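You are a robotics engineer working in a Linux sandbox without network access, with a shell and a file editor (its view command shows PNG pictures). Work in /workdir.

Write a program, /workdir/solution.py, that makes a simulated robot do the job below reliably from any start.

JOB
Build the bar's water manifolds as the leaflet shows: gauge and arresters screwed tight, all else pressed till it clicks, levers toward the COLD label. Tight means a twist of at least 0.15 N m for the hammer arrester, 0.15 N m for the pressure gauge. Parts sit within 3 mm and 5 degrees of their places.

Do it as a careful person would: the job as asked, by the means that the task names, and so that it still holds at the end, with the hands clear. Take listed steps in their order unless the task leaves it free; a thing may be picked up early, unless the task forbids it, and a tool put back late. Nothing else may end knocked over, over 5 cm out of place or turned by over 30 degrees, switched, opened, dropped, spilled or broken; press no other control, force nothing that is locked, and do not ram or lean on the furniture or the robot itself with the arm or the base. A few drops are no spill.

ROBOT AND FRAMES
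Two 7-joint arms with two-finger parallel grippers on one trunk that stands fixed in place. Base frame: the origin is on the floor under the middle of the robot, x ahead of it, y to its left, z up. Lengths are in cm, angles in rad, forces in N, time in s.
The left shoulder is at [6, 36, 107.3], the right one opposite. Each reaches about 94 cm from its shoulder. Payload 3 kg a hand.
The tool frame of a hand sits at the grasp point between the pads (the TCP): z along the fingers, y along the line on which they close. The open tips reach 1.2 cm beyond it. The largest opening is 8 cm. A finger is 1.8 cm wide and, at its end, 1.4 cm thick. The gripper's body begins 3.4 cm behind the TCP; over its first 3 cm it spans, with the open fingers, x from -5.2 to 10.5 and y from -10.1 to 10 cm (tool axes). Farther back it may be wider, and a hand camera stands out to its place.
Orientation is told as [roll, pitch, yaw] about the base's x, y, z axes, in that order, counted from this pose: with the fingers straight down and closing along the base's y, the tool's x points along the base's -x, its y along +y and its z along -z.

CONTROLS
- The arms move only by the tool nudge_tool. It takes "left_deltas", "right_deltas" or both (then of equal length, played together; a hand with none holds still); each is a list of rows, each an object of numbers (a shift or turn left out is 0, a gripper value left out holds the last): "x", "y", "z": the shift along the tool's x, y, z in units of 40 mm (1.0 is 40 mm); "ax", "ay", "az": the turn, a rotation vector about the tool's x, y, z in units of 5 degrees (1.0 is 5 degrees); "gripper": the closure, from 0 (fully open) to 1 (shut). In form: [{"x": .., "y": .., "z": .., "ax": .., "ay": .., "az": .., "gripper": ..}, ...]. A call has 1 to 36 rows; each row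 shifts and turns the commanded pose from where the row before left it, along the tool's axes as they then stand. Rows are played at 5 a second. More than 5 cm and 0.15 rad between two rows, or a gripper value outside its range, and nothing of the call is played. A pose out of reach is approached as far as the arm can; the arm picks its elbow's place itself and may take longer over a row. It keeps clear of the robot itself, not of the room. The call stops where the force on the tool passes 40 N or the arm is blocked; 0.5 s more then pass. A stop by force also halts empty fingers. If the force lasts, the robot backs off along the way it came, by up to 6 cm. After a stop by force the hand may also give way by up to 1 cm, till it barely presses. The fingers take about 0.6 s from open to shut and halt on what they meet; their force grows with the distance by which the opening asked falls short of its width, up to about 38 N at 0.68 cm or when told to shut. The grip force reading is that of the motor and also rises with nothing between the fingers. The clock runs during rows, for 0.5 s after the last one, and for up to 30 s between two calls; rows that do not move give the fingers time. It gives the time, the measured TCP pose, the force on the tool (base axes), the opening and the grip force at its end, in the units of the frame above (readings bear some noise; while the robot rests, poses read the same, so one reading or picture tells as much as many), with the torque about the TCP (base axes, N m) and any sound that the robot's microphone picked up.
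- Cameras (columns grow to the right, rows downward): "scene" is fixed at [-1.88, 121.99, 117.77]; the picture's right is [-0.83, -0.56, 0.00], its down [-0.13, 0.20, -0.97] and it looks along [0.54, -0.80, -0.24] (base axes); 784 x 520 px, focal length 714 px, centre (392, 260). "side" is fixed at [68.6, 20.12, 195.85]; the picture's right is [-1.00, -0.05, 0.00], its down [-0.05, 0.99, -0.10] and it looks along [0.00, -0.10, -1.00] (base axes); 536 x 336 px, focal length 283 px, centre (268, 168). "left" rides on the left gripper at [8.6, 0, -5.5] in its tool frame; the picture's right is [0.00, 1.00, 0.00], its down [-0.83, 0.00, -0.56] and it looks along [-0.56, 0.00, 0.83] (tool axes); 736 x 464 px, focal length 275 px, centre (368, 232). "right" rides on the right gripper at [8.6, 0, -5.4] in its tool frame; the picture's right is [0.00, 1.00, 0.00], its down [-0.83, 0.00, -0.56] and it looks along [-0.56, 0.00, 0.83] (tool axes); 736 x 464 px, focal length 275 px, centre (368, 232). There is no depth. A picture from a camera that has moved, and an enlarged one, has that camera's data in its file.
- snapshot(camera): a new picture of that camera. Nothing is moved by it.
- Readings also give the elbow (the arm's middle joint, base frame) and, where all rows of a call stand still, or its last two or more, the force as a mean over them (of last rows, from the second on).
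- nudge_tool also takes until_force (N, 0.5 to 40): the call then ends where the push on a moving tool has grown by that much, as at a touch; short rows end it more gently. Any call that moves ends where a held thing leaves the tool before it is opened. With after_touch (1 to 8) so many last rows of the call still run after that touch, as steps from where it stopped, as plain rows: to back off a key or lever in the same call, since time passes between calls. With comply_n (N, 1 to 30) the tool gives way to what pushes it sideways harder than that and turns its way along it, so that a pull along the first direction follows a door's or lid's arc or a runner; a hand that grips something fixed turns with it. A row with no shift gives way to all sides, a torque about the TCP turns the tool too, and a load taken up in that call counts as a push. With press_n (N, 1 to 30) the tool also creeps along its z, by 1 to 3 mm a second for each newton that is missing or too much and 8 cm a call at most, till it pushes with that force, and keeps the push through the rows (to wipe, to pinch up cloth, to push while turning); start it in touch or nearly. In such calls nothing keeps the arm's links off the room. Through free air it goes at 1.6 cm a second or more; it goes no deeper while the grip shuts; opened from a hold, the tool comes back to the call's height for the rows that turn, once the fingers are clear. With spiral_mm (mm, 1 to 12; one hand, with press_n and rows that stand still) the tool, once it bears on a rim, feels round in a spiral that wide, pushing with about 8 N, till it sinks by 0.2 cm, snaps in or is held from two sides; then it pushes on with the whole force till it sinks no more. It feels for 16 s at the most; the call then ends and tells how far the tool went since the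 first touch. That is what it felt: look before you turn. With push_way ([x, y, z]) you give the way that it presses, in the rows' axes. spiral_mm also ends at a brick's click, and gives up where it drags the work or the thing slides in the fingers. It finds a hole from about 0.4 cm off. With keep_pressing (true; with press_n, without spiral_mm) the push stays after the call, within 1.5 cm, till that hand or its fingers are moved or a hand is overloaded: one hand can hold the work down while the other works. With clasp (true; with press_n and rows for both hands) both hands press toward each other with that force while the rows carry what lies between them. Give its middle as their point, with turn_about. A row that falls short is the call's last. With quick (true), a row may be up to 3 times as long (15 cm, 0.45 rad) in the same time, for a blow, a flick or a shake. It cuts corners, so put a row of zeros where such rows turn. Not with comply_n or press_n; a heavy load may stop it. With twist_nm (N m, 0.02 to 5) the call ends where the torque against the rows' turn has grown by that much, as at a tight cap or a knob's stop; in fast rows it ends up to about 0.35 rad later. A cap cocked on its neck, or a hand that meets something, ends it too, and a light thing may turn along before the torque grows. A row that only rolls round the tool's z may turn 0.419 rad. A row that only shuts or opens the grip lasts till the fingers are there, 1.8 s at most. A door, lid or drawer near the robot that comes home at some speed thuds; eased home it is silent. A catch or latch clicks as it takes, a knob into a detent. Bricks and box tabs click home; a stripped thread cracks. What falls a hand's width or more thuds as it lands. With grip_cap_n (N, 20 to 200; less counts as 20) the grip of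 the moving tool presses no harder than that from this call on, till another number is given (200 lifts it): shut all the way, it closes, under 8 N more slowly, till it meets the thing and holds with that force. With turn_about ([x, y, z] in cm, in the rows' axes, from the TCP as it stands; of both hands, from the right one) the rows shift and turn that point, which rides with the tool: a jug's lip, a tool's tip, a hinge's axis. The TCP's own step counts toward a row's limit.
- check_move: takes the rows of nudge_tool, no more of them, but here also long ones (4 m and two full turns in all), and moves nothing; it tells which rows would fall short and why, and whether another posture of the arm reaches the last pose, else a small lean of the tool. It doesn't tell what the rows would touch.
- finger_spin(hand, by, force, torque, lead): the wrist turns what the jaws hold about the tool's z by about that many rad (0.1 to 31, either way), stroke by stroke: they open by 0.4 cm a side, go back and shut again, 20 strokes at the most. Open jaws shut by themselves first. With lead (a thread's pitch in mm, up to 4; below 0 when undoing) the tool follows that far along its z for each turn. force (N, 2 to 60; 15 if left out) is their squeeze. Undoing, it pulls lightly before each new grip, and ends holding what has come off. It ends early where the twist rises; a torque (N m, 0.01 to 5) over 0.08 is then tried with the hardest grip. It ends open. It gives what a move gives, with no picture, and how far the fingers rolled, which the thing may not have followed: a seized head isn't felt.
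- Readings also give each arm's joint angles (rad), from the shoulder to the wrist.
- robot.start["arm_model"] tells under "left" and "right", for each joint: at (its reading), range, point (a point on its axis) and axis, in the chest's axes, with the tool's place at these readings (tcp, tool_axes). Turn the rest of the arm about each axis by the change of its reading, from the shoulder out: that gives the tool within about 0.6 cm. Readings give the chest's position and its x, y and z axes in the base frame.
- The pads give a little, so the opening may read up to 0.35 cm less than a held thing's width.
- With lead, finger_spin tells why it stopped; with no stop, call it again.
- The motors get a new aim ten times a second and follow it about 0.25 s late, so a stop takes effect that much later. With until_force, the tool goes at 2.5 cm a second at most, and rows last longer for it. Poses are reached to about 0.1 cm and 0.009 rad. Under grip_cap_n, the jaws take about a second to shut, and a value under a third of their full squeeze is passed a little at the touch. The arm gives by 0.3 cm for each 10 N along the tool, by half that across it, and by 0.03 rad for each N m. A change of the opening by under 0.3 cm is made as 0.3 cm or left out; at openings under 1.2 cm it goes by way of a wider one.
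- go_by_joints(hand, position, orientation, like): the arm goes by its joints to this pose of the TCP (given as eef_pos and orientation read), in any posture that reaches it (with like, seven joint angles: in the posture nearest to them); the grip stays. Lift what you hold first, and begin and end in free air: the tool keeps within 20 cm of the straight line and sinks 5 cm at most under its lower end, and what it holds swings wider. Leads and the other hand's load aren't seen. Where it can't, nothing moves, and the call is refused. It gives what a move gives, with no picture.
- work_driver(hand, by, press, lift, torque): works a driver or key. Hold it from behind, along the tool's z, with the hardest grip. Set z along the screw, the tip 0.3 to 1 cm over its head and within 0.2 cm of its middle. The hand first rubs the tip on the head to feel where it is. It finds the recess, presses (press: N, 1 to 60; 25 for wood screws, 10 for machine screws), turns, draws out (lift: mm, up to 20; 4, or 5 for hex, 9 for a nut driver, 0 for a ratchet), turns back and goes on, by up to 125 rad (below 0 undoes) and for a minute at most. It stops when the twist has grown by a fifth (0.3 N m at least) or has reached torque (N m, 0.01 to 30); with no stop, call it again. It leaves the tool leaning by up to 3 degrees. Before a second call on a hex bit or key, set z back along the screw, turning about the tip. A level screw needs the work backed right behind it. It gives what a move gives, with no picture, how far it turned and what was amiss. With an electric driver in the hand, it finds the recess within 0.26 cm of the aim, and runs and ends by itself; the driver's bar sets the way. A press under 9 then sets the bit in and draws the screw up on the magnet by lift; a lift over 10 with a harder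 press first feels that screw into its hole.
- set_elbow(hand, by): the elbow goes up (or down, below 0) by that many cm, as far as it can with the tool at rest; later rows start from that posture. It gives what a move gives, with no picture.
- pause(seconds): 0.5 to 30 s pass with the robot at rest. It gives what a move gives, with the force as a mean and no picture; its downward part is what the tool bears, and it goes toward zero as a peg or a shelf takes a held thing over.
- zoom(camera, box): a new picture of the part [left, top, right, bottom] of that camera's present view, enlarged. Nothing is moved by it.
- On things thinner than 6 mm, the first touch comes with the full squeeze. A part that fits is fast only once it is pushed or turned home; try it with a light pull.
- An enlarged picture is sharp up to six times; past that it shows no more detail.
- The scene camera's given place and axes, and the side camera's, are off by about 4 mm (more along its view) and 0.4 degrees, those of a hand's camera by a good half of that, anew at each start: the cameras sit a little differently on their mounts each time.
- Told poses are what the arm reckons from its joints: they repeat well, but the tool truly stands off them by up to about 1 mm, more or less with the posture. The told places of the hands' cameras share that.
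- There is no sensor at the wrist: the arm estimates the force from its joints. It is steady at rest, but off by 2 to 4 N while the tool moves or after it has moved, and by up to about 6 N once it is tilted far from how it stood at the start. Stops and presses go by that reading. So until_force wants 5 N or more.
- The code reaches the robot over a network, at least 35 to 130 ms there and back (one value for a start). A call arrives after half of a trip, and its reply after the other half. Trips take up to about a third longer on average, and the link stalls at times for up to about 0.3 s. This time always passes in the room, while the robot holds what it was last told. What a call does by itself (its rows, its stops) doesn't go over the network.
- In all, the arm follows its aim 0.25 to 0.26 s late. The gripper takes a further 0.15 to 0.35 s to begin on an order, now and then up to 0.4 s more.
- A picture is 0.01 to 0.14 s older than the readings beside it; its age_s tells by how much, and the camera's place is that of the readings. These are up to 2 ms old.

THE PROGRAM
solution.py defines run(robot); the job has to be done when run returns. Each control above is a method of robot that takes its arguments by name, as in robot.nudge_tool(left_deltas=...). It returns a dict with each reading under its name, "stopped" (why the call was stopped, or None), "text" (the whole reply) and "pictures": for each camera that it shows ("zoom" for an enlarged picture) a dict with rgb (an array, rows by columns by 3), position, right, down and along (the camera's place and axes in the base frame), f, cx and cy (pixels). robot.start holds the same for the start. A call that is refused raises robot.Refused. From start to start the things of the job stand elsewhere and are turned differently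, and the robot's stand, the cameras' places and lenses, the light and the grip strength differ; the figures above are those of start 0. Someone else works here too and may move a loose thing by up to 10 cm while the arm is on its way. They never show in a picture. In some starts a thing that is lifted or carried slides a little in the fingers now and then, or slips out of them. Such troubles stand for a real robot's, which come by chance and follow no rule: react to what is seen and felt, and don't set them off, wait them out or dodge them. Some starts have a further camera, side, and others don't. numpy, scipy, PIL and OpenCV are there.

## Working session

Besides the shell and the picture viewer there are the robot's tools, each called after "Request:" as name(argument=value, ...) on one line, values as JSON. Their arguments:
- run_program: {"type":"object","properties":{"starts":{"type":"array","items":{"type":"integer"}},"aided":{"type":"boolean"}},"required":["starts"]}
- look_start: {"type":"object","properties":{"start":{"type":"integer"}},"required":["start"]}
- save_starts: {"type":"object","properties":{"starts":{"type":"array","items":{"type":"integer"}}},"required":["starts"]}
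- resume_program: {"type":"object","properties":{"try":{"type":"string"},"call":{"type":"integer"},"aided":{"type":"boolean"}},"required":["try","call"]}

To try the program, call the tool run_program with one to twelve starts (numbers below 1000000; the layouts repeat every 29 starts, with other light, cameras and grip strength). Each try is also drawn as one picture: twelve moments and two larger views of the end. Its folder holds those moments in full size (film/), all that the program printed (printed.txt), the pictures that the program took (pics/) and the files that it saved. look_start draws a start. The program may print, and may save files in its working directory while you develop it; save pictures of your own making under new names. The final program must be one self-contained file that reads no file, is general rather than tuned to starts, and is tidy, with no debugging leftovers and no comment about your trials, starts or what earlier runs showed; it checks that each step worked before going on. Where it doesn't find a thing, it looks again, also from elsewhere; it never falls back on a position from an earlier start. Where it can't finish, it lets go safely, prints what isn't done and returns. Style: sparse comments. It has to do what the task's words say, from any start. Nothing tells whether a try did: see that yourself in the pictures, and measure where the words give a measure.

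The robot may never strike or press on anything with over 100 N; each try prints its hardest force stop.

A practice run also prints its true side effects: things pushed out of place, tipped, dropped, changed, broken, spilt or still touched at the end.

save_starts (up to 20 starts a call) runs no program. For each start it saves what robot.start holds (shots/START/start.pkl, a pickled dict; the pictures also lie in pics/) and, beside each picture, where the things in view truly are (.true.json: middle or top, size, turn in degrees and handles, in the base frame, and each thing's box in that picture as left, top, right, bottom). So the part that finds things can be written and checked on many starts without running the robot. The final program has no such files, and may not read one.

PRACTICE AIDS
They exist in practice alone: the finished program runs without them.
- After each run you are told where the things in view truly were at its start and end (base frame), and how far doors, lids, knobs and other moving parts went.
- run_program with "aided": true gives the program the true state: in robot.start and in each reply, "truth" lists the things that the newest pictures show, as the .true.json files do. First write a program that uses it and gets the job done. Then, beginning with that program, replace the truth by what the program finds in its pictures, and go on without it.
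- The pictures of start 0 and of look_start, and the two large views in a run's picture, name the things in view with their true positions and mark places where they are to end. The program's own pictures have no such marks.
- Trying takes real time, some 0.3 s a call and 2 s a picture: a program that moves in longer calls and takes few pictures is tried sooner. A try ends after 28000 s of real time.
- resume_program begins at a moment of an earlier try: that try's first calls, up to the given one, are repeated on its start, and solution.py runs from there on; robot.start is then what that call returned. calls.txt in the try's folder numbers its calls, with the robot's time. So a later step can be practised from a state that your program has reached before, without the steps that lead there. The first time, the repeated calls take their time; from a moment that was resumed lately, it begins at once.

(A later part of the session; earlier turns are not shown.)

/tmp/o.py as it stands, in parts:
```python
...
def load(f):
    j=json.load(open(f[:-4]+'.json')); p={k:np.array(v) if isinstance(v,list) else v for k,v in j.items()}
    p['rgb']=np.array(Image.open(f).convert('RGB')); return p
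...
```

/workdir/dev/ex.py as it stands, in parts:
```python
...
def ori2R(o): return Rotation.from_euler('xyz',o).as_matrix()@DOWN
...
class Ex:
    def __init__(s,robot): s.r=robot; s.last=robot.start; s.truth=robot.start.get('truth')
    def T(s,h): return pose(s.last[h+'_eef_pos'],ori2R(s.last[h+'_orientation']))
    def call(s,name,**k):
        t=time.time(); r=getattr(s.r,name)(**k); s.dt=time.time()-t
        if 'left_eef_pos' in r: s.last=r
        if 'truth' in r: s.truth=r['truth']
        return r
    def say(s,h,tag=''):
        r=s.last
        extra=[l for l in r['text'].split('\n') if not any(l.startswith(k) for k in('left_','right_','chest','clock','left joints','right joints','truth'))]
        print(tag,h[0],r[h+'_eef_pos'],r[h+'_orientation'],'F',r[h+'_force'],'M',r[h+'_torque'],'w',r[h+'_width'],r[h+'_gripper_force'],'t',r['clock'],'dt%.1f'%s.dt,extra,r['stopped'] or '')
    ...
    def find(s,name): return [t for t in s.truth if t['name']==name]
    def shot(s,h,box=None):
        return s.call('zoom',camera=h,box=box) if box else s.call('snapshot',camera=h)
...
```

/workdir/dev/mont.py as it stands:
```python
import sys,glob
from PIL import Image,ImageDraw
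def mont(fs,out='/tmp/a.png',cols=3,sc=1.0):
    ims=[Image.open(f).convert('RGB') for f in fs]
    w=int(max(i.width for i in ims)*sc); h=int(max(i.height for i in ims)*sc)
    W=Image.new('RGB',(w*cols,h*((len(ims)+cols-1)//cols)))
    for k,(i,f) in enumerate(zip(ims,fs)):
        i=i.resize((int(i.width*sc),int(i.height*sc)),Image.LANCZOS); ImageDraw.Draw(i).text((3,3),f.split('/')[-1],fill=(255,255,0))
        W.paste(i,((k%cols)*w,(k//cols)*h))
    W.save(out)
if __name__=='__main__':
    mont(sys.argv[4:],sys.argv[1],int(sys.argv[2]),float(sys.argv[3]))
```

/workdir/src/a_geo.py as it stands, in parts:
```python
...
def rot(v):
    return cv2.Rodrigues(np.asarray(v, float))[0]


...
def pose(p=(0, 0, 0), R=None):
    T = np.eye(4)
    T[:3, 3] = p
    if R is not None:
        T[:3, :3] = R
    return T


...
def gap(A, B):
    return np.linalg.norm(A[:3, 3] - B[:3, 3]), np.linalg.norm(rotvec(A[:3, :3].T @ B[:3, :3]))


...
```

Request:
run_program(starts=[12], aided=true)

```text
start 12: the program ran to its end; ended at 218 s after 112 calls; force stops 0; side effects: none; picture: runs/013_start12/film.png
truly, at the start (base frame, cm): manifold board middle [69.0, -2.3, 75.3], turned -89.0 degrees; hot manifold middle [83.0, 9.2, 75.8], turned -90.0 degrees; hot valve middle [72.5, 24.7, 75.1], turned -18.0 degrees; pipe stub middle [78.0, -25.4, 79.0], turned -83.0 degrees; hot valve middle [61.3, 25.7, 75.1], turned -55.0 degrees; pipe stub middle [72.9, -32.2, 79.0], turned -83.0 degrees; hot valve middle [85.4, 38.9, 75.1], turned 36.0 degrees; pipe stub middle [79.6, -37.3, 79.0], turned -83.0 degrees; hammer arrester middle [61.3, -34.3, 75.3], turned 64.0 degrees; cold manifold middle [52.8, 2.3, 77.3], turned -92.0 degrees; cold valve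 middle [47.6, 21.0, 75.1], turned -91.0 degrees; pipe stub middle [72.1, -26.2, 79.0], turned -83.0 degrees; cold valve middle [62.3, 47.6, 75.1], turned -131.0 degrees; pipe stub middle [78.8, -31.4, 79.0], turned -83.0 degrees; cold valve middle [57.5, 33.1, 75.1], turned -86.0 degrees; pipe stub middle [73.6, -38.1, 79.0], turned -83.0 degrees
truly, at the end (base frame, cm): manifold board middle [69.1, -2.4, 75.3], turned -89.0 degrees; hot manifold middle [83.0, 9.2, 75.8], turned -90.0 degrees; hot valve middle [72.5, 24.7, 75.1], turned -18.0 degrees; pipe stub middle [78.0, -25.4, 79.0], turned -83.0 degrees; hot valve middle [61.3, 25.7, 75.1], turned -55.0 degrees; pipe stub middle [72.9, -32.2, 79.0], turned -83.0 degrees; hot valve middle [85.4, 38.9, 75.1], turned 36.0 degrees; pipe stub middle [79.6, -37.3, 79.0], turned -83.0 degrees; hammer arrester middle [61.3, -34.3, 75.3], turned 64.0 degrees; cold manifold middle [65.1, -2.5, 79.1], turned 91.0 degrees; cold valve middle [47.6, 21.0, 75.1], turned -92.0 degrees; pipe stub middle [72.1, -26.2, 79.0], turned -83.0 degrees; cold valve middle [64.6, -8.0, 83.4], turned -91.0 degrees; pipe stub middle [78.8, -31.4, 79.0], turned -83.0 degrees; cold valve middle [57.5, 33.1, 75.1], turned -86.0 degrees; pipe stub middle [73.6, -38.1, 79.0], turned -83.0 degrees
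 'tilt': 1, 'foot_top_z': [81.1, 87.2]}
press20 l [65.39, -8.07, 86.04] [-0.002, 0.01, 0.0] F [-5.9, 3.7, 18.5] M [0.09, 0.09, 0.18] w 2.48 43.7 t 204.9 dt2.9 [] 
{'name': 'cold valve', 'centre': [64.7, -8.0, 83.9], 'size': [2.5, 3.8, 6.1], 'yaw': -91.0, 'tilt': 1, 'foot_top_z': [80.8, 87.0]}
press30 l [65.41, -8.1, 85.55] [0.0, 0.007, 0.002] F [-6.9, 5.1, 27.7] M [0.07, 0.14, 0.05] w 2.48 43.9 t 207.1 dt2.9 ['heard: snap'] 
{'name': 'cold valve', 'centre': [64.7, -8.1, 83.4], 'size': [2.5, 3.8, 6.1], 'yaw': -91.0, 'tilt': 1, 'foot_top_z': [80.4, 86.5]}
go err[-0.02  0.03 -0.04  0.   -0.23 -0.  ] l [65.39, -8.07, 85.52] [0.0, 0.003, 0.002] F [-6.8, 5.1, 28.1] M [0.07, 0.13, 0.08] w 2.48 44.7 t 208.0 dt1.1 [] 
grip l [65.38, -8.06, 85.51] [-0.001, 0.001, 0.002] F [-0.9, 0.4, -0.2] M [-0.1, -0.09, 0.04] w 3.6 0.1 t 210.0 dt1.9 [] 
go err[0.   0.   0.01 0.   0.   0.  ] l [65.38, -8.06, 85.52] [-0.001, 0.001, 0.002] F [-0.9, 0.5, -0.1] M [-0.11, -0.08, 0.05] w 3.6 0.1 t 211.2 dt0.6 [] 
grip l [65.37, -8.07, 85.52] [-0.001, 0.001, 0.002] F [-1.0, 0.1, -0.2] M [-0.12, -0.09, 0.1] w 2.48 44.1 t 212.3 dt1.1 [] 
pull err[-0.01  0.02 -0.8  -0.23  0.06  0.  ] l [65.36, -8.05, 85.52] [-0.005, 0.002, 0.002] F [-1.2, -0.8, -0.1] M [-0.02, 0.04, -0.17] w 2.48 43.6 t 213.2 dt1.1 ["stopped in row 2 (left hand): the force on the tool changed by as much as was asked; the commanded pose now lies on the row's line, as far along as the tool got"] stopped in row 2 (left hand): the force on the tool changed by as much as was asked; the commanded pose now lies on the row's line, as far along as the tool got
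{'name': 'cold valve', 'centre': [64.7, -8.0, 83.4], 'size': [2.5, 3.8, 6.1], 'yaw': -91.0, 'tilt': 1, 'foot_top_z': [80.3, 86.5]}
go err[-0.01  0.01  0.91  0.    0.    0.  ] l [65.35, -8.04, 85.53] [-0.005, 0.002, 0.002] F [-1.2, -0.5, 0.2] M [-0.01, 0.0, -0.15] w 2.48 44.1 t 215.4 dt2.8 ["stopped in row 8 (left hand): the force on the tool changed by as much as was asked; the commanded pose now lies on the row's line, as far along as the tool got"] stopped in row 8 (left hand): the force on the tool changed by as much as was asked; the commanded pose now lies on the row's line, as far along as the tool got
grip l [65.35, -7.96, 85.49] [0.0, 0.008, 0.0] F [-0.6, -0.5, -0.9] M [0.01, -0.13, 0.12] w 3.99 0.0 t 216.9 dt1.6 [] 
go err[-0.05  0.    0.02  0.    0.11  0.  ] l [65.3, -7.96, 99.51] [0.0, 0.01, 0.0] F [-1.1, 0.9, -0.6] M [-0.1, -0.06, 0.06] w 3.99 0.0 t 218.3 dt0.6 []
```

```bash
cd /workdir; cat runs/013_start12/printed.txt | sed 's/the commanded pose.*//' | cut -c1-300 | grep -v '^go err.*\[\] $' | grep -v '^grip'; python dev/mont.py /tmp/a.png 4 0.45 $(ls runs/013_start12/pics/*zoom.png | head -8)
```

```text
go err[-0.01  0.01  0.42  0.11  0.12 -0.11] l [64.99, -2.36, 80.82] [-0.002, -0.002, -3.126] F [-0.2, -0.1, -2.9] M [0.03, -0.17, 0.27] w 1.57 43.8 t 23.8 dt3.4 ["stopped in row 16 (left hand): the force on the tool changed by as much as was asked; 
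press10 l [65.02, -2.41, 80.81] [0.0, -0.002, -3.122] F [-3.3, 0.5, 6.0] M [0.1, -0.14, 0.09] w 1.57 44.4 t 26.0 dt2.2 [] 
{'name': 'cold manifold', 'centre': [65.0, -2.4, 79.2], 'size': [30.0, 3.6, 6.6], 'yaw': 91.0, 'tilt': 0, 'foot_top_z': [75.9, 82.5]}
press20 l [65.04, -2.43, 80.8] [0.0, 0.0, -3.122] F [-6.6, 2.8, 14.4] M [0.02, 0.0, 0.2] w 1.57 43.8 t 28.2 dt2.3 [] 
{'name': 'cold manifold', 'centre': [65.0, -2.4, 79.2], 'size': [30.0, 3.6, 6.6], 'yaw': 91.0, 'tilt': 0, 'foot_top_z': [75.9, 82.5]}
press30 l [65.15, -2.49, 80.65] [0.002, 0.009, -3.124] F [-8.8, 4.6, 24.8] M [-0.14, -0.24, 0.18] w 1.57 44.0 t 30.4 dt2.4 [] 
{'name': 'cold manifold', 'centre': [65.1, -2.5, 79.1], 'size': [30.0, 3.6, 6.6], 'yaw': 91.0, 'tilt': 0, 'foot_top_z': [75.8, 82.4]}
more l [65.15, -2.5, 80.65] [0.002, 0.012, -3.126] F [-9.2, 5.4, 27.9] M [-0.01, 0.16, 0.11] w 1.57 43.9 t 31.5 dt1.2 [] 
{'name': 'cold manifold', 'centre': [65.1, -2.5, 79.1], 'size': [30.0, 3.6, 6.6], 'yaw': 91.0, 'tilt': 0, 'foot_top_z': [75.8, 82.4]}
more l [65.15, -2.5, 80.65] [0.002, 0.012, -3.126] F [-11.8, 6.7, 30.0] M [0.16, -0.46, 0.11] w 1.57 44.4 t 32.7 dt1.5 [] 
{'name': 'cold manifold', 'centre': [65.1, -2.5, 79.1], 'size': [30.0, 3.6, 6.6], 'yaw': 91.0, 'tilt': 0, 'foot_top_z': [75.8, 82.4]}
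more l [65.15, -2.5, 80.65] [0.002, 0.012, -3.126] F [-13.2, 8.1, 34.4] M [0.21, -0.18, 0.05] w 1.57 43.8 t 33.9 dt1.3 [] 
{'name': 'cold manifold', 'centre': [65.1, -2.5, 79.1], 'size': [30.0, 3.6, 6.6], 'yaw': 91.0, 'tilt': 0, 'foot_top_z': [75.8, 82.4]}
[64.78768986  9.82833226 75.8       ]
go err[ 0.04  0.08  1.3  -0.1   0.06  0.1 ] r [64.83, 9.91, 84.3] [0.0, 0.002, 1.049] F [-1.4, -0.2, 1.0] M [0.04, -0.02, -0.05] w 4.48 44.3 t 59.6 dt2.3 ["stopped in row 8 (right hand): the force on the tool changed by as much as was asked; 
spiral r [64.91, 9.62, 83.16] [-0.002, 0.004, 1.047] F [-0.4, 0.6, 1.8] M [0.0, 0.01, -0.04] w 4.48 44.1 t 65.1 dt6.8 ['the right tool went since the first touch: [0.07, -0.3, -1.18]', 'stopped in row 3 (right hand): it sank and bears again, or is held from two sides; 
stroke r [65.1, 9.31, 83.15] [0.002, -0.007, -1.906] F [2.8, -5.7, 2.6] M [-0.18, 0.08, 0.14] w 4.48 43.1 t 70.0 dt7.1 ['right hand out of reach, approached as far as the arm can: row 8 (row 8: joint 7 at its end (1 is at the shoulder); short by 0.0 cm and 0.192 rad)'] 
[1.375, 1.524, -1.426, 1.215, 1.468, 1.454, 2.077]
back r [64.89, 9.7, 82.85] [0.003, 0.0, 2.821] F [0.3, 1.1, 1.0] M [-0.14, 0.15, 0.05] w 5.56 0.0 t 75.0 dt1.6 [] 
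stroke r [64.79, 9.61, 82.9] [-0.005, -0.005, -1.901] F [-2.0, -2.0, 1.6] M [-0.03, -0.05, -0.04] w 4.51 43.6 t 80.0 dt4.6 [] 
[1.379, 1.52, -1.417, 1.216, 1.468, 1.452, 2.075]
back r [64.91, 9.65, 82.79] [0.003, 0.004, 2.825] F [-0.6, -0.6, -0.7] M [0.05, -0.05, 0.13] w 5.6 0.0 t 84.5 dt1.4 [] 
stroke r [64.86, 9.74, 82.82] [0.0, 0.004, -1.902] F [0.2, 3.8, 2.2] M [0.1, 0.05, 0.18] w 4.48 44.0 t 89.9 dt4.6 [] 
[1.382, 1.522, -1.415, 1.222, 1.473, 1.44, 2.073]
back r [64.85, 9.61, 82.65] [0.004, 0.003, 2.822] F [-0.4, -0.2, 1.6] M [-0.06, 0.06, 0.13] w 5.56 0.0 t 93.9 dt1.4 [] 
stroke r [64.87, 9.66, 82.64] [-0.002, -0.007, -1.897] F [-0.4, 1.9, 1.6] M [-0.16, -0.01, 0.03] w 4.44 43.8 t 98.6 dt3.0 [] 
[1.377, 1.527, -1.419, 1.21, 1.471, 1.449, 2.073]
back r [64.87, 9.67, 82.52] [0.004, 0.004, 2.824] F [-2.0, 0.1, 0.3] M [0.0, -0.21, 0.03] w 5.56 0.0 t 102.8 dt1.4 [] 
stroke r [64.91, 9.62, 82.5] [-0.002, -0.005, -1.897] F [-0.4, 0.5, 0.7] M [-0.13, -0.01, 0.06] w 4.44 43.4 t 109.4 dt4.5 [] 
[1.375, 1.532, -1.422, 1.21, 1.478, 1.449, 2.072]
back r [64.9, 9.64, 82.43] [0.005, 0.004, 2.821] F [0.5, 1.4, -0.9] M [-0.15, 0.01, 0.13] w 5.63 0.0 t 113.5 dt1.4 [] 
stroke r [64.84, 9.65, 82.43] [0.0, -0.005, -1.905] F [-1.3, 0.6, 2.3] M [0.12, -0.06, 0.01] w 4.44 44.3 t 118.4 dt3.7 [] 
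[1.379, 1.531, -1.419, 1.213, 1.477, 1.445, 2.082]
back r [64.91, 9.64, 82.37] [0.004, 0.0, 2.822] F [-1.3, 0.4, -0.2] M [0.0, -0.21, -0.12] w 5.63 0.1 t 122.6 dt1.6 [] 
stroke r [64.9, 9.6, 82.35] [-0.005, 0.002, -1.032] F [0.2, 0.0, 0.5] M [0.07, 0.07, 0.13] w 4.44 43.5 t 129.0 dt5.6 ['stopped in row 11 (right hand): the torque grew by the amount asked; 
[1.36, 1.457, -1.319, 1.213, 1.372, 1.382, 1.211]
tight r [64.88, 9.63, 82.35] [-0.004, 0.002, -1.086] F [0.2, 0.9, -0.7] M [0.07, 0.17, 0.18] w 4.44 43.7 t 130.4 dt1.4 [] 
tight r [64.89, 9.65, 82.35] [-0.003, 0.002, -1.134] F [0.8, 0.9, -1.2] M [-0.01, 0.06, 0.1] w 4.44 43.2 t 131.8 dt1.5 [] 
tight r [64.9, 9.61, 82.35] [-0.002, 0.002, -1.189] F [1.1, 0.4, 0.1] M [0.06, 0.22, 0.14] w 4.44 44.1 t 133.2 dt1.4 [] 
joints r [45.01, -49.98, 104.98] [0.0, 0.0, 0.0] F [0.5, -0.2, -0.3] M [0.19, 0.1, 0.03] w 5.63 0.0 t 140.3 dt2.2 [] 
[-7.54709580e-01  6.56059029e-01  1.18826956e-16] -221.0
go err[ 0.07 -0.09  0.59  0.03  0.09 -0.11] l [62.07, 49.91, 80.34] [0.0, -0.836, -0.351] F [-0.4, -0.6, 4.0] M [0.04, 0.31, 0.33] w 2.38 44.2 t 171.1 dt1.8 ["stopped in row 8 (left hand): the force on the tool changed by as much as was asked; 
{'name': 'cold valve', 'centre': [62.8, 50.3, 77.0], 'size': [2.5, 3.8, 6.1], 'yaw': 145.0, 'tilt': 0, 'foot_top_z': [74.0, 80.1]}
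go err[ 0.06 -0.05  2.43  0.29  0.06  0.4 ] l [65.16, -7.92, 87.73] [0.005, 0.001, 0.007] F [-2.1, 0.9, 0.6] M [-0.03, -0.2, 0.18] w 2.48 44.3 t 195.7 dt2.4 ["stopped in row 7 (left hand): the force on the tool changed by as much as was asked; 
spiral l [65.33, -7.98, 86.33] [0.0, 0.01, 0.0] F [-2.0, 1.6, 1.2] M [-0.09, -0.27, -0.06] w 2.48 43.4 t 200.6 dt6.5 ['the left tool went since the first touch: [0.19, -0.08, -1.39]', 'stopped in row 3 (left hand): it sank and bears again, or is held from two sides; 
press10 l [65.36, -8.02, 86.29] [-0.002, 0.01, 0.0] F [-3.0, 1.9, 8.5] M [-0.11, -0.25, 0.06] w 2.48 44.0 t 202.8 dt2.7 [] 
{'name': 'cold valve', 'centre': [64.7, -8.0, 84.1], 'size': [2.5, 3.8, 6.1], 'yaw': -91.0, 'tilt': 1, 'foot_top_z': [81.1, 87.2]}
press20 l [65.39, -8.07, 86.04] [-0.002, 0.01, 0.0] F [-5.9, 3.7, 18.5] M [0.09, 0.09, 0.18] w 2.48 43.7 t 204.9 dt2.9 [] 
{'name': 'cold valve', 'centre': [64.7, -8.0, 83.9], 'size': [2.5, 3.8, 6.1], 'yaw': -91.0, 'tilt': 1, 'foot_top_z': [80.8, 87.0]}
press30 l [65.41, -8.1, 85.55] [0.0, 0.007, 0.002] F [-6.9, 5.1, 27.7] M [0.07, 0.14, 0.05] w 2.48 43.9 t 207.1 dt2.9 ['heard: snap'] 
{'name': 'cold valve', 'centre': [64.7, -8.1, 83.4], 'size': [2.5, 3.8, 6.1], 'yaw': -91.0, 'tilt': 1, 'foot_top_z': [80.4, 86.5]}
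pull err[-0.01  0.02 -0.8  -0.23  0.06  0.  ] l [65.36, -8.05, 85.52] [-0.005, 0.002, 0.002] F [-1.2, -0.8, -0.1] M [-0.02, 0.04, -0.17] w 2.48 43.6 t 213.2 dt1.1 ["stopped in row 2 (left hand): the force on the tool changed by as much as was asked; 
{'name': 'cold valve', 'centre': [64.7, -8.0, 83.4], 'size': [2.5, 3.8, 6.1], 'yaw': -91.0, 'tilt': 1, 'foot_top_z': [80.3, 86.5]}
go err[-0.01  0.01  0.91  0.    0.    0.  ] l [65.35, -8.04, 85.53] [-0.005, 0.002, 0.002] F [-1.2, -0.5, 0.2] M [-0.01, 0.0, -0.15] w 2.48 44.1 t 215.4 dt2.8 ["stopped in row 8 (left hand): the force on the tool changed by as much as was asked; 
```

View /tmp/a.png

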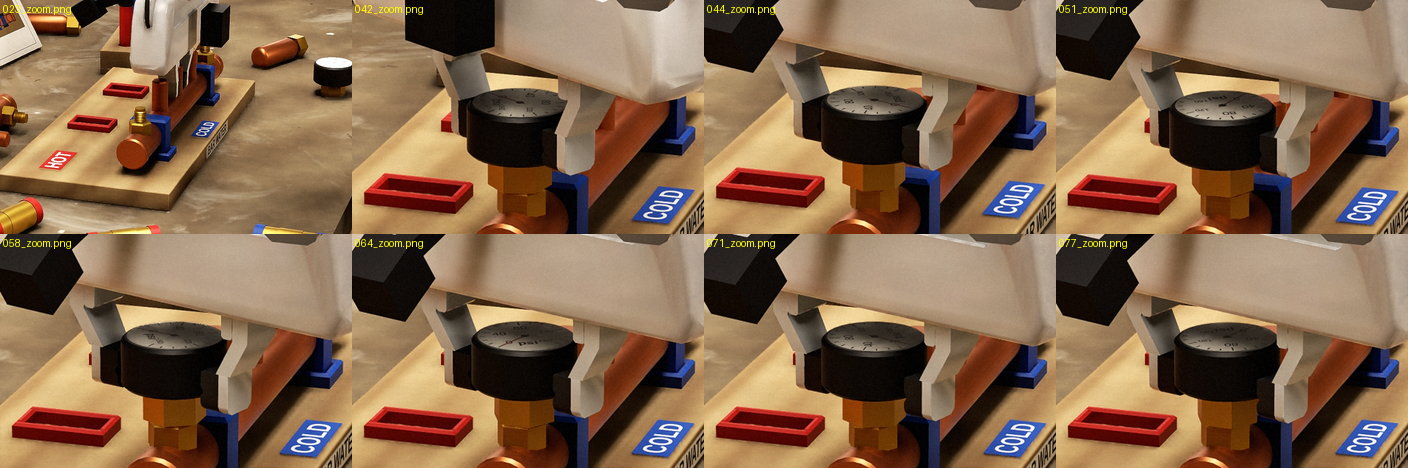

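```bash
cd /workdir; grep -n "pull" runs/007_start12/printed.txt | cut -c1-170; tail -4 runs/007_start12/printed.txt | cut -c1-400; awk '{print $1,$2,$4}' runs/013_start12/calls.txt | sed -n '14,75p' | tr '\n' ';'; python - <<'E'
exec(open('/workdir/dev/ex.py').read())
import json
L=json.load(open('runs/013_start12/log.json'))
def fk(q,s):
    Ry=lambda a:rot(Y*a); Rz=lambda a:rot(Z*a)
    R1=Rz(q[0])@Ry(q[1])@Rz(q[2]); e=np.array([6,-36,107.3])+R1@[8.25,0,31.6]; R2=R1@Ry(q[3]); w=e+R2@[-8.25,0,38.4]; R3=R2@Rz(q[4])@Ry(q[5])
    M=np.diag([1,s,1.]); return pose(M@(w+R3@[-8.8,0,20.7]),M@R3@Rz(q[6])@M),M@e,M@w
last={}
for r in L:
    for h,s in(('left',-1),('right',1)):
        q=np.array(r[h+'_joint angles'])
        if h in last and np.abs(last[h]-q).max()<.25: continue
        last[h]=q; T,e,w=fk(q,s); A=pose(r[h+'_eef_pos'],ori2R(r[h+'_orientation']))
        print(h[0],np.round(r[h+'_eef_pos']),np.round(np.degrees(r[h+'_orientation'])),q.round(2),'elbow',np.round(r[h+'_elbow']),'err',(T[:3,3]-A[:3,3]).round(2),round(gap(T,A)[1],3),np.abs(e-r[h+'_elbow']).max().round(2))
E
```

```text
33:pull err[-0.17 -0.02 -0.3   0.06  0.    0.  ] l [59.62, -2.42, 80.66] [-0.002, -0.012, 0.017] F [7.9, 3.1, 14.7] M [0.32, 0.1, 0.22] w 1.57 43.9 t 46.1 dt1.2 [] 
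34:pull err[-0.16  0.04 -0.31 -0.    0.11 -0.  ] l [59.46, -2.38, 80.65] [-0.002, -0.01, 0.017] F [6.0, 3.0, 9.6] M [0.2, 0.09, 0.17] w 1.57 44.2 t 47.3 dt1.4 [] 
35:pull err[-0.1   0.   -0.3  -0.    0.17  0.  ] l [59.36, -2.38, 80.65] [-0.002, -0.007, 0.017] F [5.2, 1.7, 4.4] M [0.1, -0.05, 0.14] w 1.57 44.2 t 48.4 dt1.2 [] 
36:pull err[-0.15  0.01 -0.3   0.    0.    0.  ] l [59.21, -2.37, 80.65] [-0.002, -0.007, 0.017] F [3.9, 1.2, -0.1] M [-0.05, -0.14, 0.27] w 1.57 43.9 t 49.6 dt1.1 [] 
[{'name': 'cold manifold', 'centre': [59.3, -2.4, 79.1], 'size': [30.0, 3.6, 6.6], 'yaw': -90.0, 'tilt': 0, 'foot_top_z': [75.8, 82.4]}] [{'name': 'manifold board', 'centre': [63.3, -2.4, 75.3], 'size': [36.0, 17.0, 2.5], 'yaw': -90.0, 'tilt': 0, 'foot_top_z': [74.0, 76.5]}]
go err[-0.04  0.02  1.5   0.    0.   -0.11] l [59.17, -2.35, 80.65] [-0.002, -0.007, 0.015] F [3.1, 0.9, -2.7] M [0.04, 0.16, 0.3] w 1.57 43.8 t 51.4 dt1.6 ["stopped in row 5 (left hand): the force on the tool changed by as much as was asked; the commanded pose now lies on the row's line, as far along as the tool got"] stopped in row 5 (left hand): the force on the tool changed by as much as was a
grip l [58.99, -2.44, 80.65] [-0.001, -0.005, 0.016] F [-0.2, 0.9, -0.3] M [-0.08, -0.09, 0.02] w 3.99 0.0 t 52.7 dt1.2 [] 
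go err[ 0.    0.05 -0.02 -0.23  0.28 -0.  ] l [58.99, -2.39, 95.63] [-0.005, 0.0, 0.016] F [-0.8, 0.4, -0.1] M [-0.02, -0.07, 0.07] w 3.99 0.1 t 54.3 dt0.8 [] 
14 30.4 nudge_tool;15 31.5 nudge_tool;16 32.7 nudge_tool;17 33.9 nudge_tool;18 33.9 zoom;19 36.6 nudge_tool;20 38.2 nudge_tool;21 41.4 nudge_tool;22 44.7 nudge_tool;23 47.1 nudge_tool;24 48.7 nudge_tool;25 50.0 nudge_tool;26 51.7 nudge_tool;27 53.1 nudge_tool;28 55.9 nudge_tool;29 57.4 nudge_tool;30 59.6 nudge_tool;31 65.1 nudge_tool;32 65.1 zoom;33 70.0 nudge_tool;34 70.1 zoom;35 72.0 nudge_tool;36 75.0 nudge_tool;37 76.7 nudge_tool;38 80.0 nudge_tool;39 80.1 zoom;40 81.5 nudge_tool;41 84.5 nudge_tool;42 86.1 nudge_tool;43 89.9 nudge_tool;44 90.0 zoom;45 91.0 nudge_tool;46 93.9 nudge_tool;47 95.6 nudge_tool;48 98.6 nudge_tool;49 98.6 zoom;50 99.8 nudge_tool;51 102.8 nudge_tool;52 104.5 nudge_tool;53 109.4 nudge_tool;54 109.5 zoom;55 110.5 nudge_tool;56 113.5 nudge_tool;57 115.4 nudge_tool;58 118.4 nudge_tool;59 118.5 zoom;60 119.6 nudge_tool;61 122.6 nudge_tool;62 124.3 nudge_tool;63 129.0 nudge_tool;64 129.1 zoom;65 130.4 nudge_tool;66 131.8 nudge_tool;67 133.2 nudge_tool;68 134.3 nudge_tool;69 135.7 nudge_tool;70 140.3 go_by_joints;71 144.2 nudge_tool;72 149.1 nudge_tool;73 151.4 nudge_tool;74 151.4 zoom;75 153.4 nudge_tool;l [ 60.  27. 107.] [0. 0. 0.] [0.13 0.01 0.04 2.06 0.   1.07 0.16] elbow [ 14.  35. 139.] err [-0.05 -0.03 -0.03] 0.001 0.01
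r [ 45. -50. 105.] [ 0. -0.  0.] [-0.08 -0.39 -0.25  2.52 -0.11  1.   -0.26] elbow [  1. -38. 140.] err [ 0.02 -0.02  0.06] 0.001 0.06
l [53.  2. 94.] [ 0.  0. -2.] [ 0.39  0.26  0.24  2.1  -0.09  0.8   0.65] elbow [ 20.  28. 136.] err [ 0.04 -0.02  0.08] 0.002 0.06
l [53.  2. 79.] [-0.  0. -2.] [ 0.44  0.56  0.17  2.1  -0.19  0.49  0.71] elbow [ 27.  25. 130.] err [0.01 0.06 0.  ] 0.001 0.08
l [53.  2. 91.] [-0.  0. -2.] [ 0.4   0.31  0.23  2.12 -0.1   0.72  0.65] elbow [ 21.  28. 135.] err [-0.06 -0.05 -0.04] 0.002 0.06
l [53.  2. 91.] [  0.  -0. -92.] [ 0.18  0.33  0.45  2.12 -0.22  0.73 -0.83] elbow [ 22.  29. 135.] err [-0.11 -0.04 -0.07] 0.002 0.05
l [65. -2. 93.] [   0.    0. -179.] [ 0.09  0.73  0.62  1.52 -0.47  1.04 -2.29] elbow [ 32.  29. 126.] err [-0.03 -0.04 -0.05] 0.001 0.06
l [ 55.  20. 100.] [  0.  -0. -90.] [-0.17 -0.01  0.48  2.28  0.01  0.87 -1.26] elbow [ 14.  33. 139.] err [ 0.    0.01 -0.06] 0.001 0.03
l [ 50.  40. 100.] [ 0.  0. -0.] [-0.41 -0.23  0.32  2.51  0.09  0.86 -0.16] elbow [  7.  34. 140.] err [ 0.01  0.02 -0.  ] 0.001 0.06
r [ 52. -24.  95.] [-0.  0.  0.] [ 0.17 -0.02  0.09  2.44  0.    0.71  0.26] elbow [ 14. -34. 139.] err [0.02 0.03 0.01] 0.001 0.03
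r [ 52. -24.  80.] [0. 0. 0.] [ 0.18  0.36  0.06  2.45 -0.07  0.34  0.3 ] elbow [ 24. -32. 134.] err [-0.03 -0.05 -0.05] 0.003 0.04
r [ 52. -24.  91.] [0. 0. 0.] [ 0.16  0.07  0.09  2.47 -0.01  0.61  0.26] elbow [ 16. -34. 138.] err [-0.01  0.08  0.06] 0.001 0.04
r [65. 10. 90.] [-0. -0. 60.] [ 0.46  0.84  0.29  1.29 -0.25  1.04 -0.26] elbow [ 31. -21. 122.] err [ 0.04 -0.03 -0.06] 0.002 0.02
r [65.  9. 83.] [   0.   -0. -109.] [ 1.38  1.52 -1.43  1.22  1.47  1.45  2.08] elbow [ 20.  -7. 108.] err [ 0.01 -0.03 -0.07] 0.001 0.05
r [65. 10. 83.] [  0.   0. 162.] [ 1.33  1.34 -1.18  1.23  1.2   1.29 -2.62] elbow [ 21.  -7. 111.] err [ 0.02 -0.04  0.12] 0.002 0.02
r [65. 10. 83.] [  -0.   -0. -109.] [ 1.38  1.52 -1.42  1.22  1.47  1.45  2.08] elbow [ 20.  -6. 108.] err [-0.03  0.02 -0.02] 0.001 0.04
r [65. 10. 83.] [  0.   0. 162.] [ 1.33  1.34 -1.17  1.23  1.2   1.28 -2.62] elbow [ 21.  -7. 111.] err [-0.03 -0.02 -0.1 ] 0.003 0.06
r [65. 10. 83.] [   0.    0. -109.] [ 1.38  1.52 -1.42  1.22  1.47  1.44  2.07] elbow [ 20.  -7. 108.] err [ 0.02 -0.11 -0.08] 0.002 0.05
r [65. 10. 83.] [  0.   0. 162.] [ 1.33  1.34 -1.17  1.23  1.2   1.28 -2.62] elbow [ 21.  -7. 111.] err [0.02 0.   0.08] 0.002 0.05
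r [65. 10. 83.] [  -0.   -0. -109.] [ 1.38  1.53 -1.42  1.21  1.47  1.45  2.07] elbow [ 20.  -7. 107.] err [-0.03  0.03  0.  ] 0.001 0.04
r [65. 10. 83.] [  0.   0. 162.] [ 1.33  1.35 -1.17  1.23  1.21  1.28 -2.62] elbow [ 21.  -7. 111.] err [-0.03  0.08  0.01] 0.002 0.06
r [65. 10. 82.] [  -0.   -0. -109.] [ 1.38  1.53 -1.42  1.21  1.48  1.45  2.07] elbow [ 20.  -7. 107.] err [ 0.05 -0.06  0.01] 0.001 0.06
r [65. 10. 82.] [  0.   0. 162.] [ 1.33  1.35 -1.18  1.22  1.21  1.29 -2.62] elbow [ 21.  -7. 111.] err [-0.06  0.03 -0.03] 0.002 0.06
r [65. 10. 82.] [   0.   -0. -109.] [ 1.38  1.53 -1.42  1.21  1.48  1.44  2.08] elbow [ 20.  -6. 107.] err [-0.    0.04  0.01] 0.002 0.04
r [65. 10. 82.] [  0.   0. 162.] [ 1.33  1.36 -1.19  1.22  1.23  1.3  -2.62] elbow [ 21.  -7. 111.] err [-0.02  0.05  0.02] 0.001 0.05
r [65. 10. 82.] [ -0.   0. -59.] [ 1.36  1.46 -1.32  1.21  1.37  1.38  1.21] elbow [ 20.  -7. 109.] err [ 0.02 -0.01 -0.03] 0.002 0.06
r [ 45. -50. 105.] [0. 0. 0.] [ 0.98 -1.01 -1.12  2.45 -0.89  1.4   0.36] elbow [ -2. -61. 127.] err [-0.01 -0.03 -0.04] 0.002 0.04
l [63. 48. 97.] [  -0.   -0. -110.] [-0.44  0.21  0.23  2.06 -0.06  0.87 -2.09] elbow [ 20.  40. 136.] err [0.   0.04 0.07] 0.001 0.04
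l [63. 48. 97.] [ -0.   0. 139.] [-1.35  0.56  1.25  2.04 -0.64  1.01 -3.64] elbow [ 18.  53. 133.] err [-0.05  0.06 -0.03] 0.002 0.07
l [63. 48. 83.] [  0.   0. 139.] [-1.17  0.8   0.98  2.04 -0.93  0.84 -3.48] elbow [ 23.  57. 126.] err [0.03 0.02 0.01] 0.001 0.05
l [60. 50. 86.] [ -0.  42. 138.] [-1.78  1.39  1.24  2.26 -1.28  0.5  -3.65] elbow [  7.  68. 110.] err [ 0.    0.02 -0.01] 0.002 0.03
l [60. 50. 76.] [ -1.  42. 139.] [-1.76  1.66  1.12  2.13 -1.56  0.55 -3.64] elbow [  7.  68. 101.] err [-0.01  0.02 -0.  ] 0.001 0.08
l [60. 50. 88.] [ -0.  42. 139.] [-1.81  1.42  1.3   2.27 -1.31  0.58 -3.62] elbow [  6.  69. 110.] err [0.04 0.03 0.05] 0.003 0.07
l [62. 50. 92.] [   0.   -0. -121.] [-1.42  0.86  1.32  2.03 -0.96  1.09 -1.74] elbow [ 18.  60. 126.] err [0.01 0.07 0.01] 0.001 0.05
l [62. 50. 88.] [  0. -48. -20.] [-1.36  0.74  0.87  2.4  -0.7  -0.29 -0.39] elbow [ 17.  59. 127.] err [ 0.01  0.01 -0.01] 0.001 0.05
l [62. 50. 92.] [  0.  -0. -62.] [-1.35  0.67  1.19  2.06 -0.78  0.96 -0.82] elbow [ 18.  56. 130.] err [ 0.   -0.02  0.02] 0.001 0.04
l [62. 50. 91.] [  -0.   -0. -124.] [-1.39  0.86  1.28  2.02 -0.97  1.08 -1.8 ] elbow [ 18.  59. 126.] err [-0.02  0.02 -0.03] 0.001 0.07
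l [62. 50. 96.] [  0.   0. -62.] [-1.4   0.6   1.26  2.05 -0.7   1.   -0.86] elbow [ 17.  54. 132.] err [0.05 0.04 0.05] 0.003 0.03
l [65. -8. 96.] [-0. -0.  0.] [ 0.08  0.9   0.84  1.3  -0.67  1.23  0.95] elbow [ 33.  28. 123.] err [0.04 0.04 0.06] 0.001 0.02
```

```bash
cd /workdir; cat > solution.py <<'E'
exec(open('/workdir/dev/exp12.py').read())
def run(robot):
    e=Ex(robot); h='left'; e.say(h)
    for i in range(12):
        e.call('nudge_tool',left_deltas=[{'z':-.3/4},{'x':0},{'x':0},{'x':0}]); e.say(h); print([(t['foot_top_z'],t['tilt']) for t in e.find('cold manifold')+e.find('manifold board')])
E
```

```text
(no output)
```

Request:
resume_program(try="runs/013_start12", call=17, aided=true)

```text
start 12: the program crashed; ended at 34 s after 0 calls; force stops 0; side effects: wm cold is still touched; picture: runs/014_start12/film.png
truly, at the start (base frame, cm): manifold board middle [69.0, -2.3, 75.3], turned -89.0 degrees; hot manifold middle [83.0, 9.2, 75.8], turned -90.0 degrees; hot valve middle [72.5, 24.7, 75.1], turned -18.0 degrees; pipe stub middle [78.0, -25.4, 79.0], turned -83.0 degrees; hot valve middle [61.3, 25.7, 75.1], turned -55.0 degrees; pipe stub middle [72.9, -32.2, 79.0], turned -83.0 degrees; hot valve middle [85.4, 38.9, 75.1], turned 36.0 degrees; pipe stub middle [79.6, -37.3, 79.0], turned -83.0 degrees; hammer arrester middle [61.3, -34.3, 75.3], turned 64.0 degrees; cold manifold middle [52.8, 2.3, 77.3], turned -92.0 degrees; cold valve middle [47.6, 21.0, 75.1], turned -91.0 degrees; pipe stub middle [72.1, -26.2, 79.0], turned -83.0 degrees; cold valve middle [62.3, 47.6, 75.1], turned -131.0 degrees; pipe stub middle [78.8, -31.4, 79.0], turned -83.0 degrees; cold valve middle [57.5, 33.1, 75.1], turned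 -86.0 degrees; pipe stub middle [73.6, -38.1, 79.0], turned -83.0 degrees
truly, at the end (base frame, cm): manifold board middle [69.0, -2.3, 75.3], turned -89.0 degrees; hot manifold middle [83.0, 9.2, 75.8], turned -90.0 degrees; hot valve middle [72.5, 24.7, 75.1], turned -18.0 degrees; pipe stub middle [78.0, -25.4, 79.0], turned -83.0 degrees; hot valve middle [61.3, 25.7, 75.1], turned -55.0 degrees; pipe stub middle [72.9, -32.2, 79.0], turned -83.0 degrees; hot valve middle [85.4, 38.9, 75.1], turned 36.0 degrees; pipe stub middle [79.6, -37.3, 79.0], turned -83.0 degrees; hammer arrester middle [61.3, -34.3, 75.3], turned 64.0 degrees; cold manifold middle [65.1, -2.5, 79.1], turned 91.0 degrees; cold valve middle [47.6, 21.0, 75.1], turned -92.0 degrees; pipe stub middle [72.1, -26.2, 79.0], turned -83.0 degrees; cold valve middle [62.3, 47.6, 75.1], turned -131.0 degrees; pipe stub middle [78.8, -31.4, 79.0], turned -83.0 degrees; cold valve middle [57.5, 33.1, 75.1], turned -86.0 degrees; pipe stub middle [73.6, -38.1, 79.0], turned -83.0 degrees
Traceback (most recent call last):
  File "solution.py", line 3, in run
    e=Ex(robot); h='left'; e.say(h)
                           ~~~~~^^^
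  File "<string>", line 17, in say
AttributeError: 'Ex' object has no attribute 'dt'
```

```bash
cd /workdir; cat runs/014_start12/printed.txt | cut -c1-200; cat > solution.py <<'E'
exec(open('/workdir/dev/exp12.py').read())
def run(robot):
    e=Ex(robot); h='right'; e.say(h)
    for i in range(24):
        r=e.call('nudge_tool',right_deltas=[{'az':.4},{'az':.4},{'x':0},{'x':0},{'x':0}]); e.say(h); print([(t['yaw']) for t in e.find('cold manifold')+e.find('manifold board')])
        if i%6==0: e.shot(h,[268,200,468,400])
E
```

```text
Traceback (most recent call last):
  File "solution.py", line 3, in run
    e=Ex(robot); h='left'; e.say(h)
                           ~~~~~^^^
  File "<string>", line 17, in say
AttributeError: 'Ex' object has no attribute 'dt'
```

Request:
resume_program(try="runs/013_start12", call=63, aided=true)

```text
start 12: the program crashed; ended at 129 s after 0 calls; force stops 0; side effects: wm gauge is still touched; picture: runs/015_start12/film.png
truly, at the start (base frame, cm): manifold board middle [69.0, -2.3, 75.3], turned -89.0 degrees; hot manifold middle [83.0, 9.2, 75.8], turned -90.0 degrees; hot valve middle [72.5, 24.7, 75.1], turned -18.0 degrees; pipe stub middle [78.0, -25.4, 79.0], turned -83.0 degrees; hot valve middle [61.3, 25.7, 75.1], turned -55.0 degrees; pipe stub middle [72.9, -32.2, 79.0], turned -83.0 degrees; hot valve middle [85.4, 38.9, 75.1], turned 36.0 degrees; pipe stub middle [79.6, -37.3, 79.0], turned -83.0 degrees; hammer arrester middle [61.3, -34.3, 75.3], turned 64.0 degrees; cold manifold middle [52.8, 2.3, 77.3], turned -92.0 degrees; cold valve middle [47.6, 21.0, 75.1], turned -91.0 degrees; pipe stub middle [72.1, -26.2, 79.0], turned -83.0 degrees; cold valve middle [62.3, 47.6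, 75.1], turned -131.0 degrees; pipe stub middle [78.8, -31.4, 79.0], turned -83.0 degrees; cold valve middle [57.5, 33.1, 75.1], turned -86.0 degrees; pipe stub middle [73.6, -38.1, 79.0], turned -83.0 degrees
truly, at the end (base frame, cm): manifold board middle [69.1, -2.4, 75.3], turned -89.0 degrees; hot manifold middle [83.0, 9.2, 75.8], turned -90.0 degrees; hot valve middle [72.5, 24.7, 75.1], turned -18.0 degrees; pipe stub middle [78.0, -25.4, 79.0], turned -83.0 degrees; hot valve middle [61.3, 25.7, 75.1], turned -55.0 degrees; pipe stub middle [72.9, -32.2, 79.0], turned -83.0 degrees; hot valve middle [85.4, 38.9, 75.1], turned 36.0 degrees; pipe stub middle [79.6, -37.3, 79.0], turned -83.0 degrees; hammer arrester middle [61.3, -34.3, 75.3], turned 64.0 degrees; cold manifold middle [65.1, -2.5, 79.2], turned 91.0 degrees; cold valve middle [47.6, 21.0, 75.1], turned -92.0 degrees; pipe stub middle [72.1, -26.2, 79.0], turned -83.0 degrees; cold valve middle [62.3, 47.6, 75.1], turned -131.0 degrees; pipe stub middle [78.8, -31.4, 79.0], turned -83.0 degrees; cold valve middle [57.5, 33.1, 75.1], turned -86.0 degrees; pipe stub middle [73.6, -38.1, 79.0], turned -83.0 degrees
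Traceback (most recent call last):
  File "solution.py", line 3, in run
    e=Ex(robot); h='right'; e.say(h)
                            ~~~~~^^^
  File "<string>", line 17, in say
AttributeError: 'Ex' object has no attribute 'dt'
```

```bash
cd /workdir; sed -i 's/s.r=robot; s.last/s.r=robot; s.dt=0; s.last/' dev/ex.py
```

```text
(no output)
```

Request:
resume_program(try="runs/013_start12", call=63, aided=true)

```text
start 12: the program ran to its end; ended at 167 s after 28 calls; force stops 0; side effects: wm gauge is still touched; picture: runs/016_start12/film.png
truly, at the start (base frame, cm): manifold board middle [69.0, -2.3, 75.3], turned -89.0 degrees; hot manifold middle [83.0, 9.2, 75.8], turned -90.0 degrees; hot valve middle [72.5, 24.7, 75.1], turned -18.0 degrees; pipe stub middle [78.0, -25.4, 79.0], turned -83.0 degrees; hot valve middle [61.3, 25.7, 75.1], turned -55.0 degrees; pipe stub middle [72.9, -32.2, 79.0], turned -83.0 degrees; hot valve middle [85.4, 38.9, 75.1], turned 36.0 degrees; pipe stub middle [79.6, -37.3, 79.0], turned -83.0 degrees; hammer arrester middle [61.3, -34.3, 75.3], turned 64.0 degrees; cold manifold middle [52.8, 2.3, 77.3], turned -92.0 degrees; cold valve middle [47.6, 21.0, 75.1], turned -91.0 degrees; pipe stub middle [72.1, -26.2, 79.0], turned -83.0 degrees; cold valve middle [62.3, 47.6, 75.1], turned -131.0 degrees; pipe stub middle [78.8, -31.4, 79.0], turned -83.0 degrees; cold valve middle [57.5, 33.1, 75.1], turned -86.0 degrees; pipe stub middle [73.6, -38.1, 79.0], turned -83.0 degrees
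truly, at the end (base frame, cm): manifold board middle [69.1, -2.4, 75.3], turned -89.0 degrees; hot manifold middle [83.0, 9.2, 75.8], turned -90.0 degrees; hot valve middle [72.5, 24.7, 75.1], turned -18.0 degrees; pipe stub middle [78.0, -25.4, 79.0], turned -83.0 degrees; hot valve middle [61.3, 25.7, 75.1], turned -55.0 degrees; pipe stub middle [72.9, -32.2, 79.0], turned -83.0 degrees; hot valve middle [85.4, 38.9, 75.1], turned 36.0 degrees; pipe stub middle [79.6, -37.3, 79.0], turned -83.0 degrees; hammer arrester middle [61.3, -34.3, 75.3], turned 64.0 degrees; cold manifold middle [65.1, -2.6, 79.2], turned 91.0 degrees; cold valve middle [47.6, 21.0, 75.1], turned -92.0 degrees; pipe stub middle [72.1, -26.2, 79.0], turned -83.0 degrees; cold valve middle [62.3, 47.6, 75.1], turned -131.0 degrees; pipe stub middle [78.8, -31.4, 79.0], turned -83.0 degrees; cold valve middle [57.5, 33.1, 75.1], turned -86.0 degrees; pipe stub middle [73.6, -38.1, 79.0], turned -83.0 degrees
r [64.9, 9.68, 82.35] [-0.002, 0.001, -1.45] F [-0.6, 0.1, 0.2] M [0.0, -0.04, 0.05] w 4.44 43.8 t 138.5 dt1.8 [] 
[91.0, -89.0]
 r [64.92, 9.6, 82.33] [-0.005, 0.0, -1.518] F [-0.9, -0.8, -0.5] M [0.05, -0.01, 0.01] w 4.44 43.6 t 140.1 dt1.8 [] 
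[91.0, -89.0]
 r [64.92, 9.63, 82.33] [-0.005, 0.0, -1.59] F [-0.5, 0.3, -1.0] M [0.0, 0.08, 0.02] w 4.44 44.0 t 141.7 dt1.8 [] 
[91.0, -89.0]
 r [64.95, 9.6, 82.33] [-0.003, 0.0, -1.658] F [-0.1, -0.2, -0.5] M [0.05, 0.13, -0.02] w 4.44 44.0 t 143.3 dt2.0 [] 
[91.0, -89.0]
 r [64.86, 9.61, 82.33] [-0.004, 0.0, -1.73] F [1.2, 1.1, -1.3] M [-0.06, 0.16, 0.1] w 4.44 44.6 t 144.8 dt1.7 [] 
[91.0, -89.0]
 r [64.88, 9.61, 82.33] [-0.002, 0.0, -1.801] F [1.8, 0.7, -0.8] M [0.02, 0.15, 0.09] w 4.44 43.9 t 146.4 dt1.7 [] 
[91.0, -89.0]
 r [64.88, 9.63, 82.33] [-0.002, 0.0, -1.866] F [1.6, 0.4, -0.5] M [0.01, 0.18, 0.08] w 4.44 43.8 t 148.0 dt1.6 [] 
[91.0, -89.0]
 r [64.9, 9.61, 82.34] [-0.005, -0.002, -1.899] F [1.1, 0.4, 0.3] M [-0.1, 0.16, -0.08] w 4.44 43.7 t 149.6 dt1.9 [] 
[91.0, -89.0]
 r [64.9, 9.61, 82.34] [-0.005, -0.002, -1.899] F [1.4, 0.5, 0.2] M [-0.1, 0.19, -0.07] w 4.44 44.0 t 151.2 dt1.5 [] 
[91.0, -89.0]
 r [64.9, 9.61, 82.34] [-0.005, -0.002, -1.899] F [1.2, 0.4, 0.3] M [-0.09, 0.17, -0.06] w 4.44 43.8 t 152.8 dt1.5 [] 
[91.0, -89.0]
 r [64.9, 9.61, 82.34] [-0.005, -0.002, -1.899] F [1.2, 0.4, 0.1] M [-0.1, 0.17, -0.09] w 4.44 44.3 t 154.3 dt1.5 [] 
[91.0, -89.0]
 r [64.9, 9.61, 82.34] [-0.005, -0.002, -1.899] F [1.3, 0.3, 0.2] M [-0.07, 0.18, -0.09] w 4.44 43.8 t 155.9 dt1.5 [] 
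[91.0, -89.0]
 r [64.9, 9.61, 82.34] [-0.005, -0.002, -1.899] F [1.2, 0.4, 0.2] M [-0.1, 0.16, -0.08] w 4.44 43.5 t 157.5 dt1.8 [] 
[91.0, -89.0]
 r [64.9, 9.61, 82.34] [-0.005, -0.002, -1.899] F [1.1, 0.3, 0.2] M [-0.08, 0.17, -0.09] w 4.44 43.9 t 159.0 dt1.6 [] 
[91.0, -89.0]
 r [64.9, 9.61, 82.34] [-0.005, -0.002, -1.899] F [1.2, 0.4, 0.3] M [-0.1, 0.17, -0.09] w 4.44 43.5 t 160.7 dt1.4 [] 
[91.0, -89.0]
 r [64.9, 9.61, 82.34] [-0.005, -0.002, -1.899] F [1.2, 0.5, 0.2] M [-0.12, 0.17, -0.1] w 4.44 43.8 t 162.2 dt1.5 [] 
[91.0, -89.0]
 r [64.9, 9.61, 82.34] [-0.005, -0.002, -1.899] F [1.2, 0.4, 0.3] M [-0.11, 0.18, -0.08] w 4.44 43.9 t 163.8 dt1.4 [] 
[91.0, -89.0]
 r [64.9, 9.61, 82.34] [-0.005, -0.002, -1.899] F [1.1, 0.3, 0.2] M [-0.11, 0.18, -0.08] w 4.44 44.0 t 165.4 dt1.4 [] 
[91.0, -89.0]
 r [64.9, 9.61, 82.34] [-0.005, -0.002, -1.899] F [1.1, 0.5, 0.2] M [-0.1, 0.14, -0.08] w 4.44 44.4 t 167.0 dt1.7 [] 
[91.0, -89.0]
```

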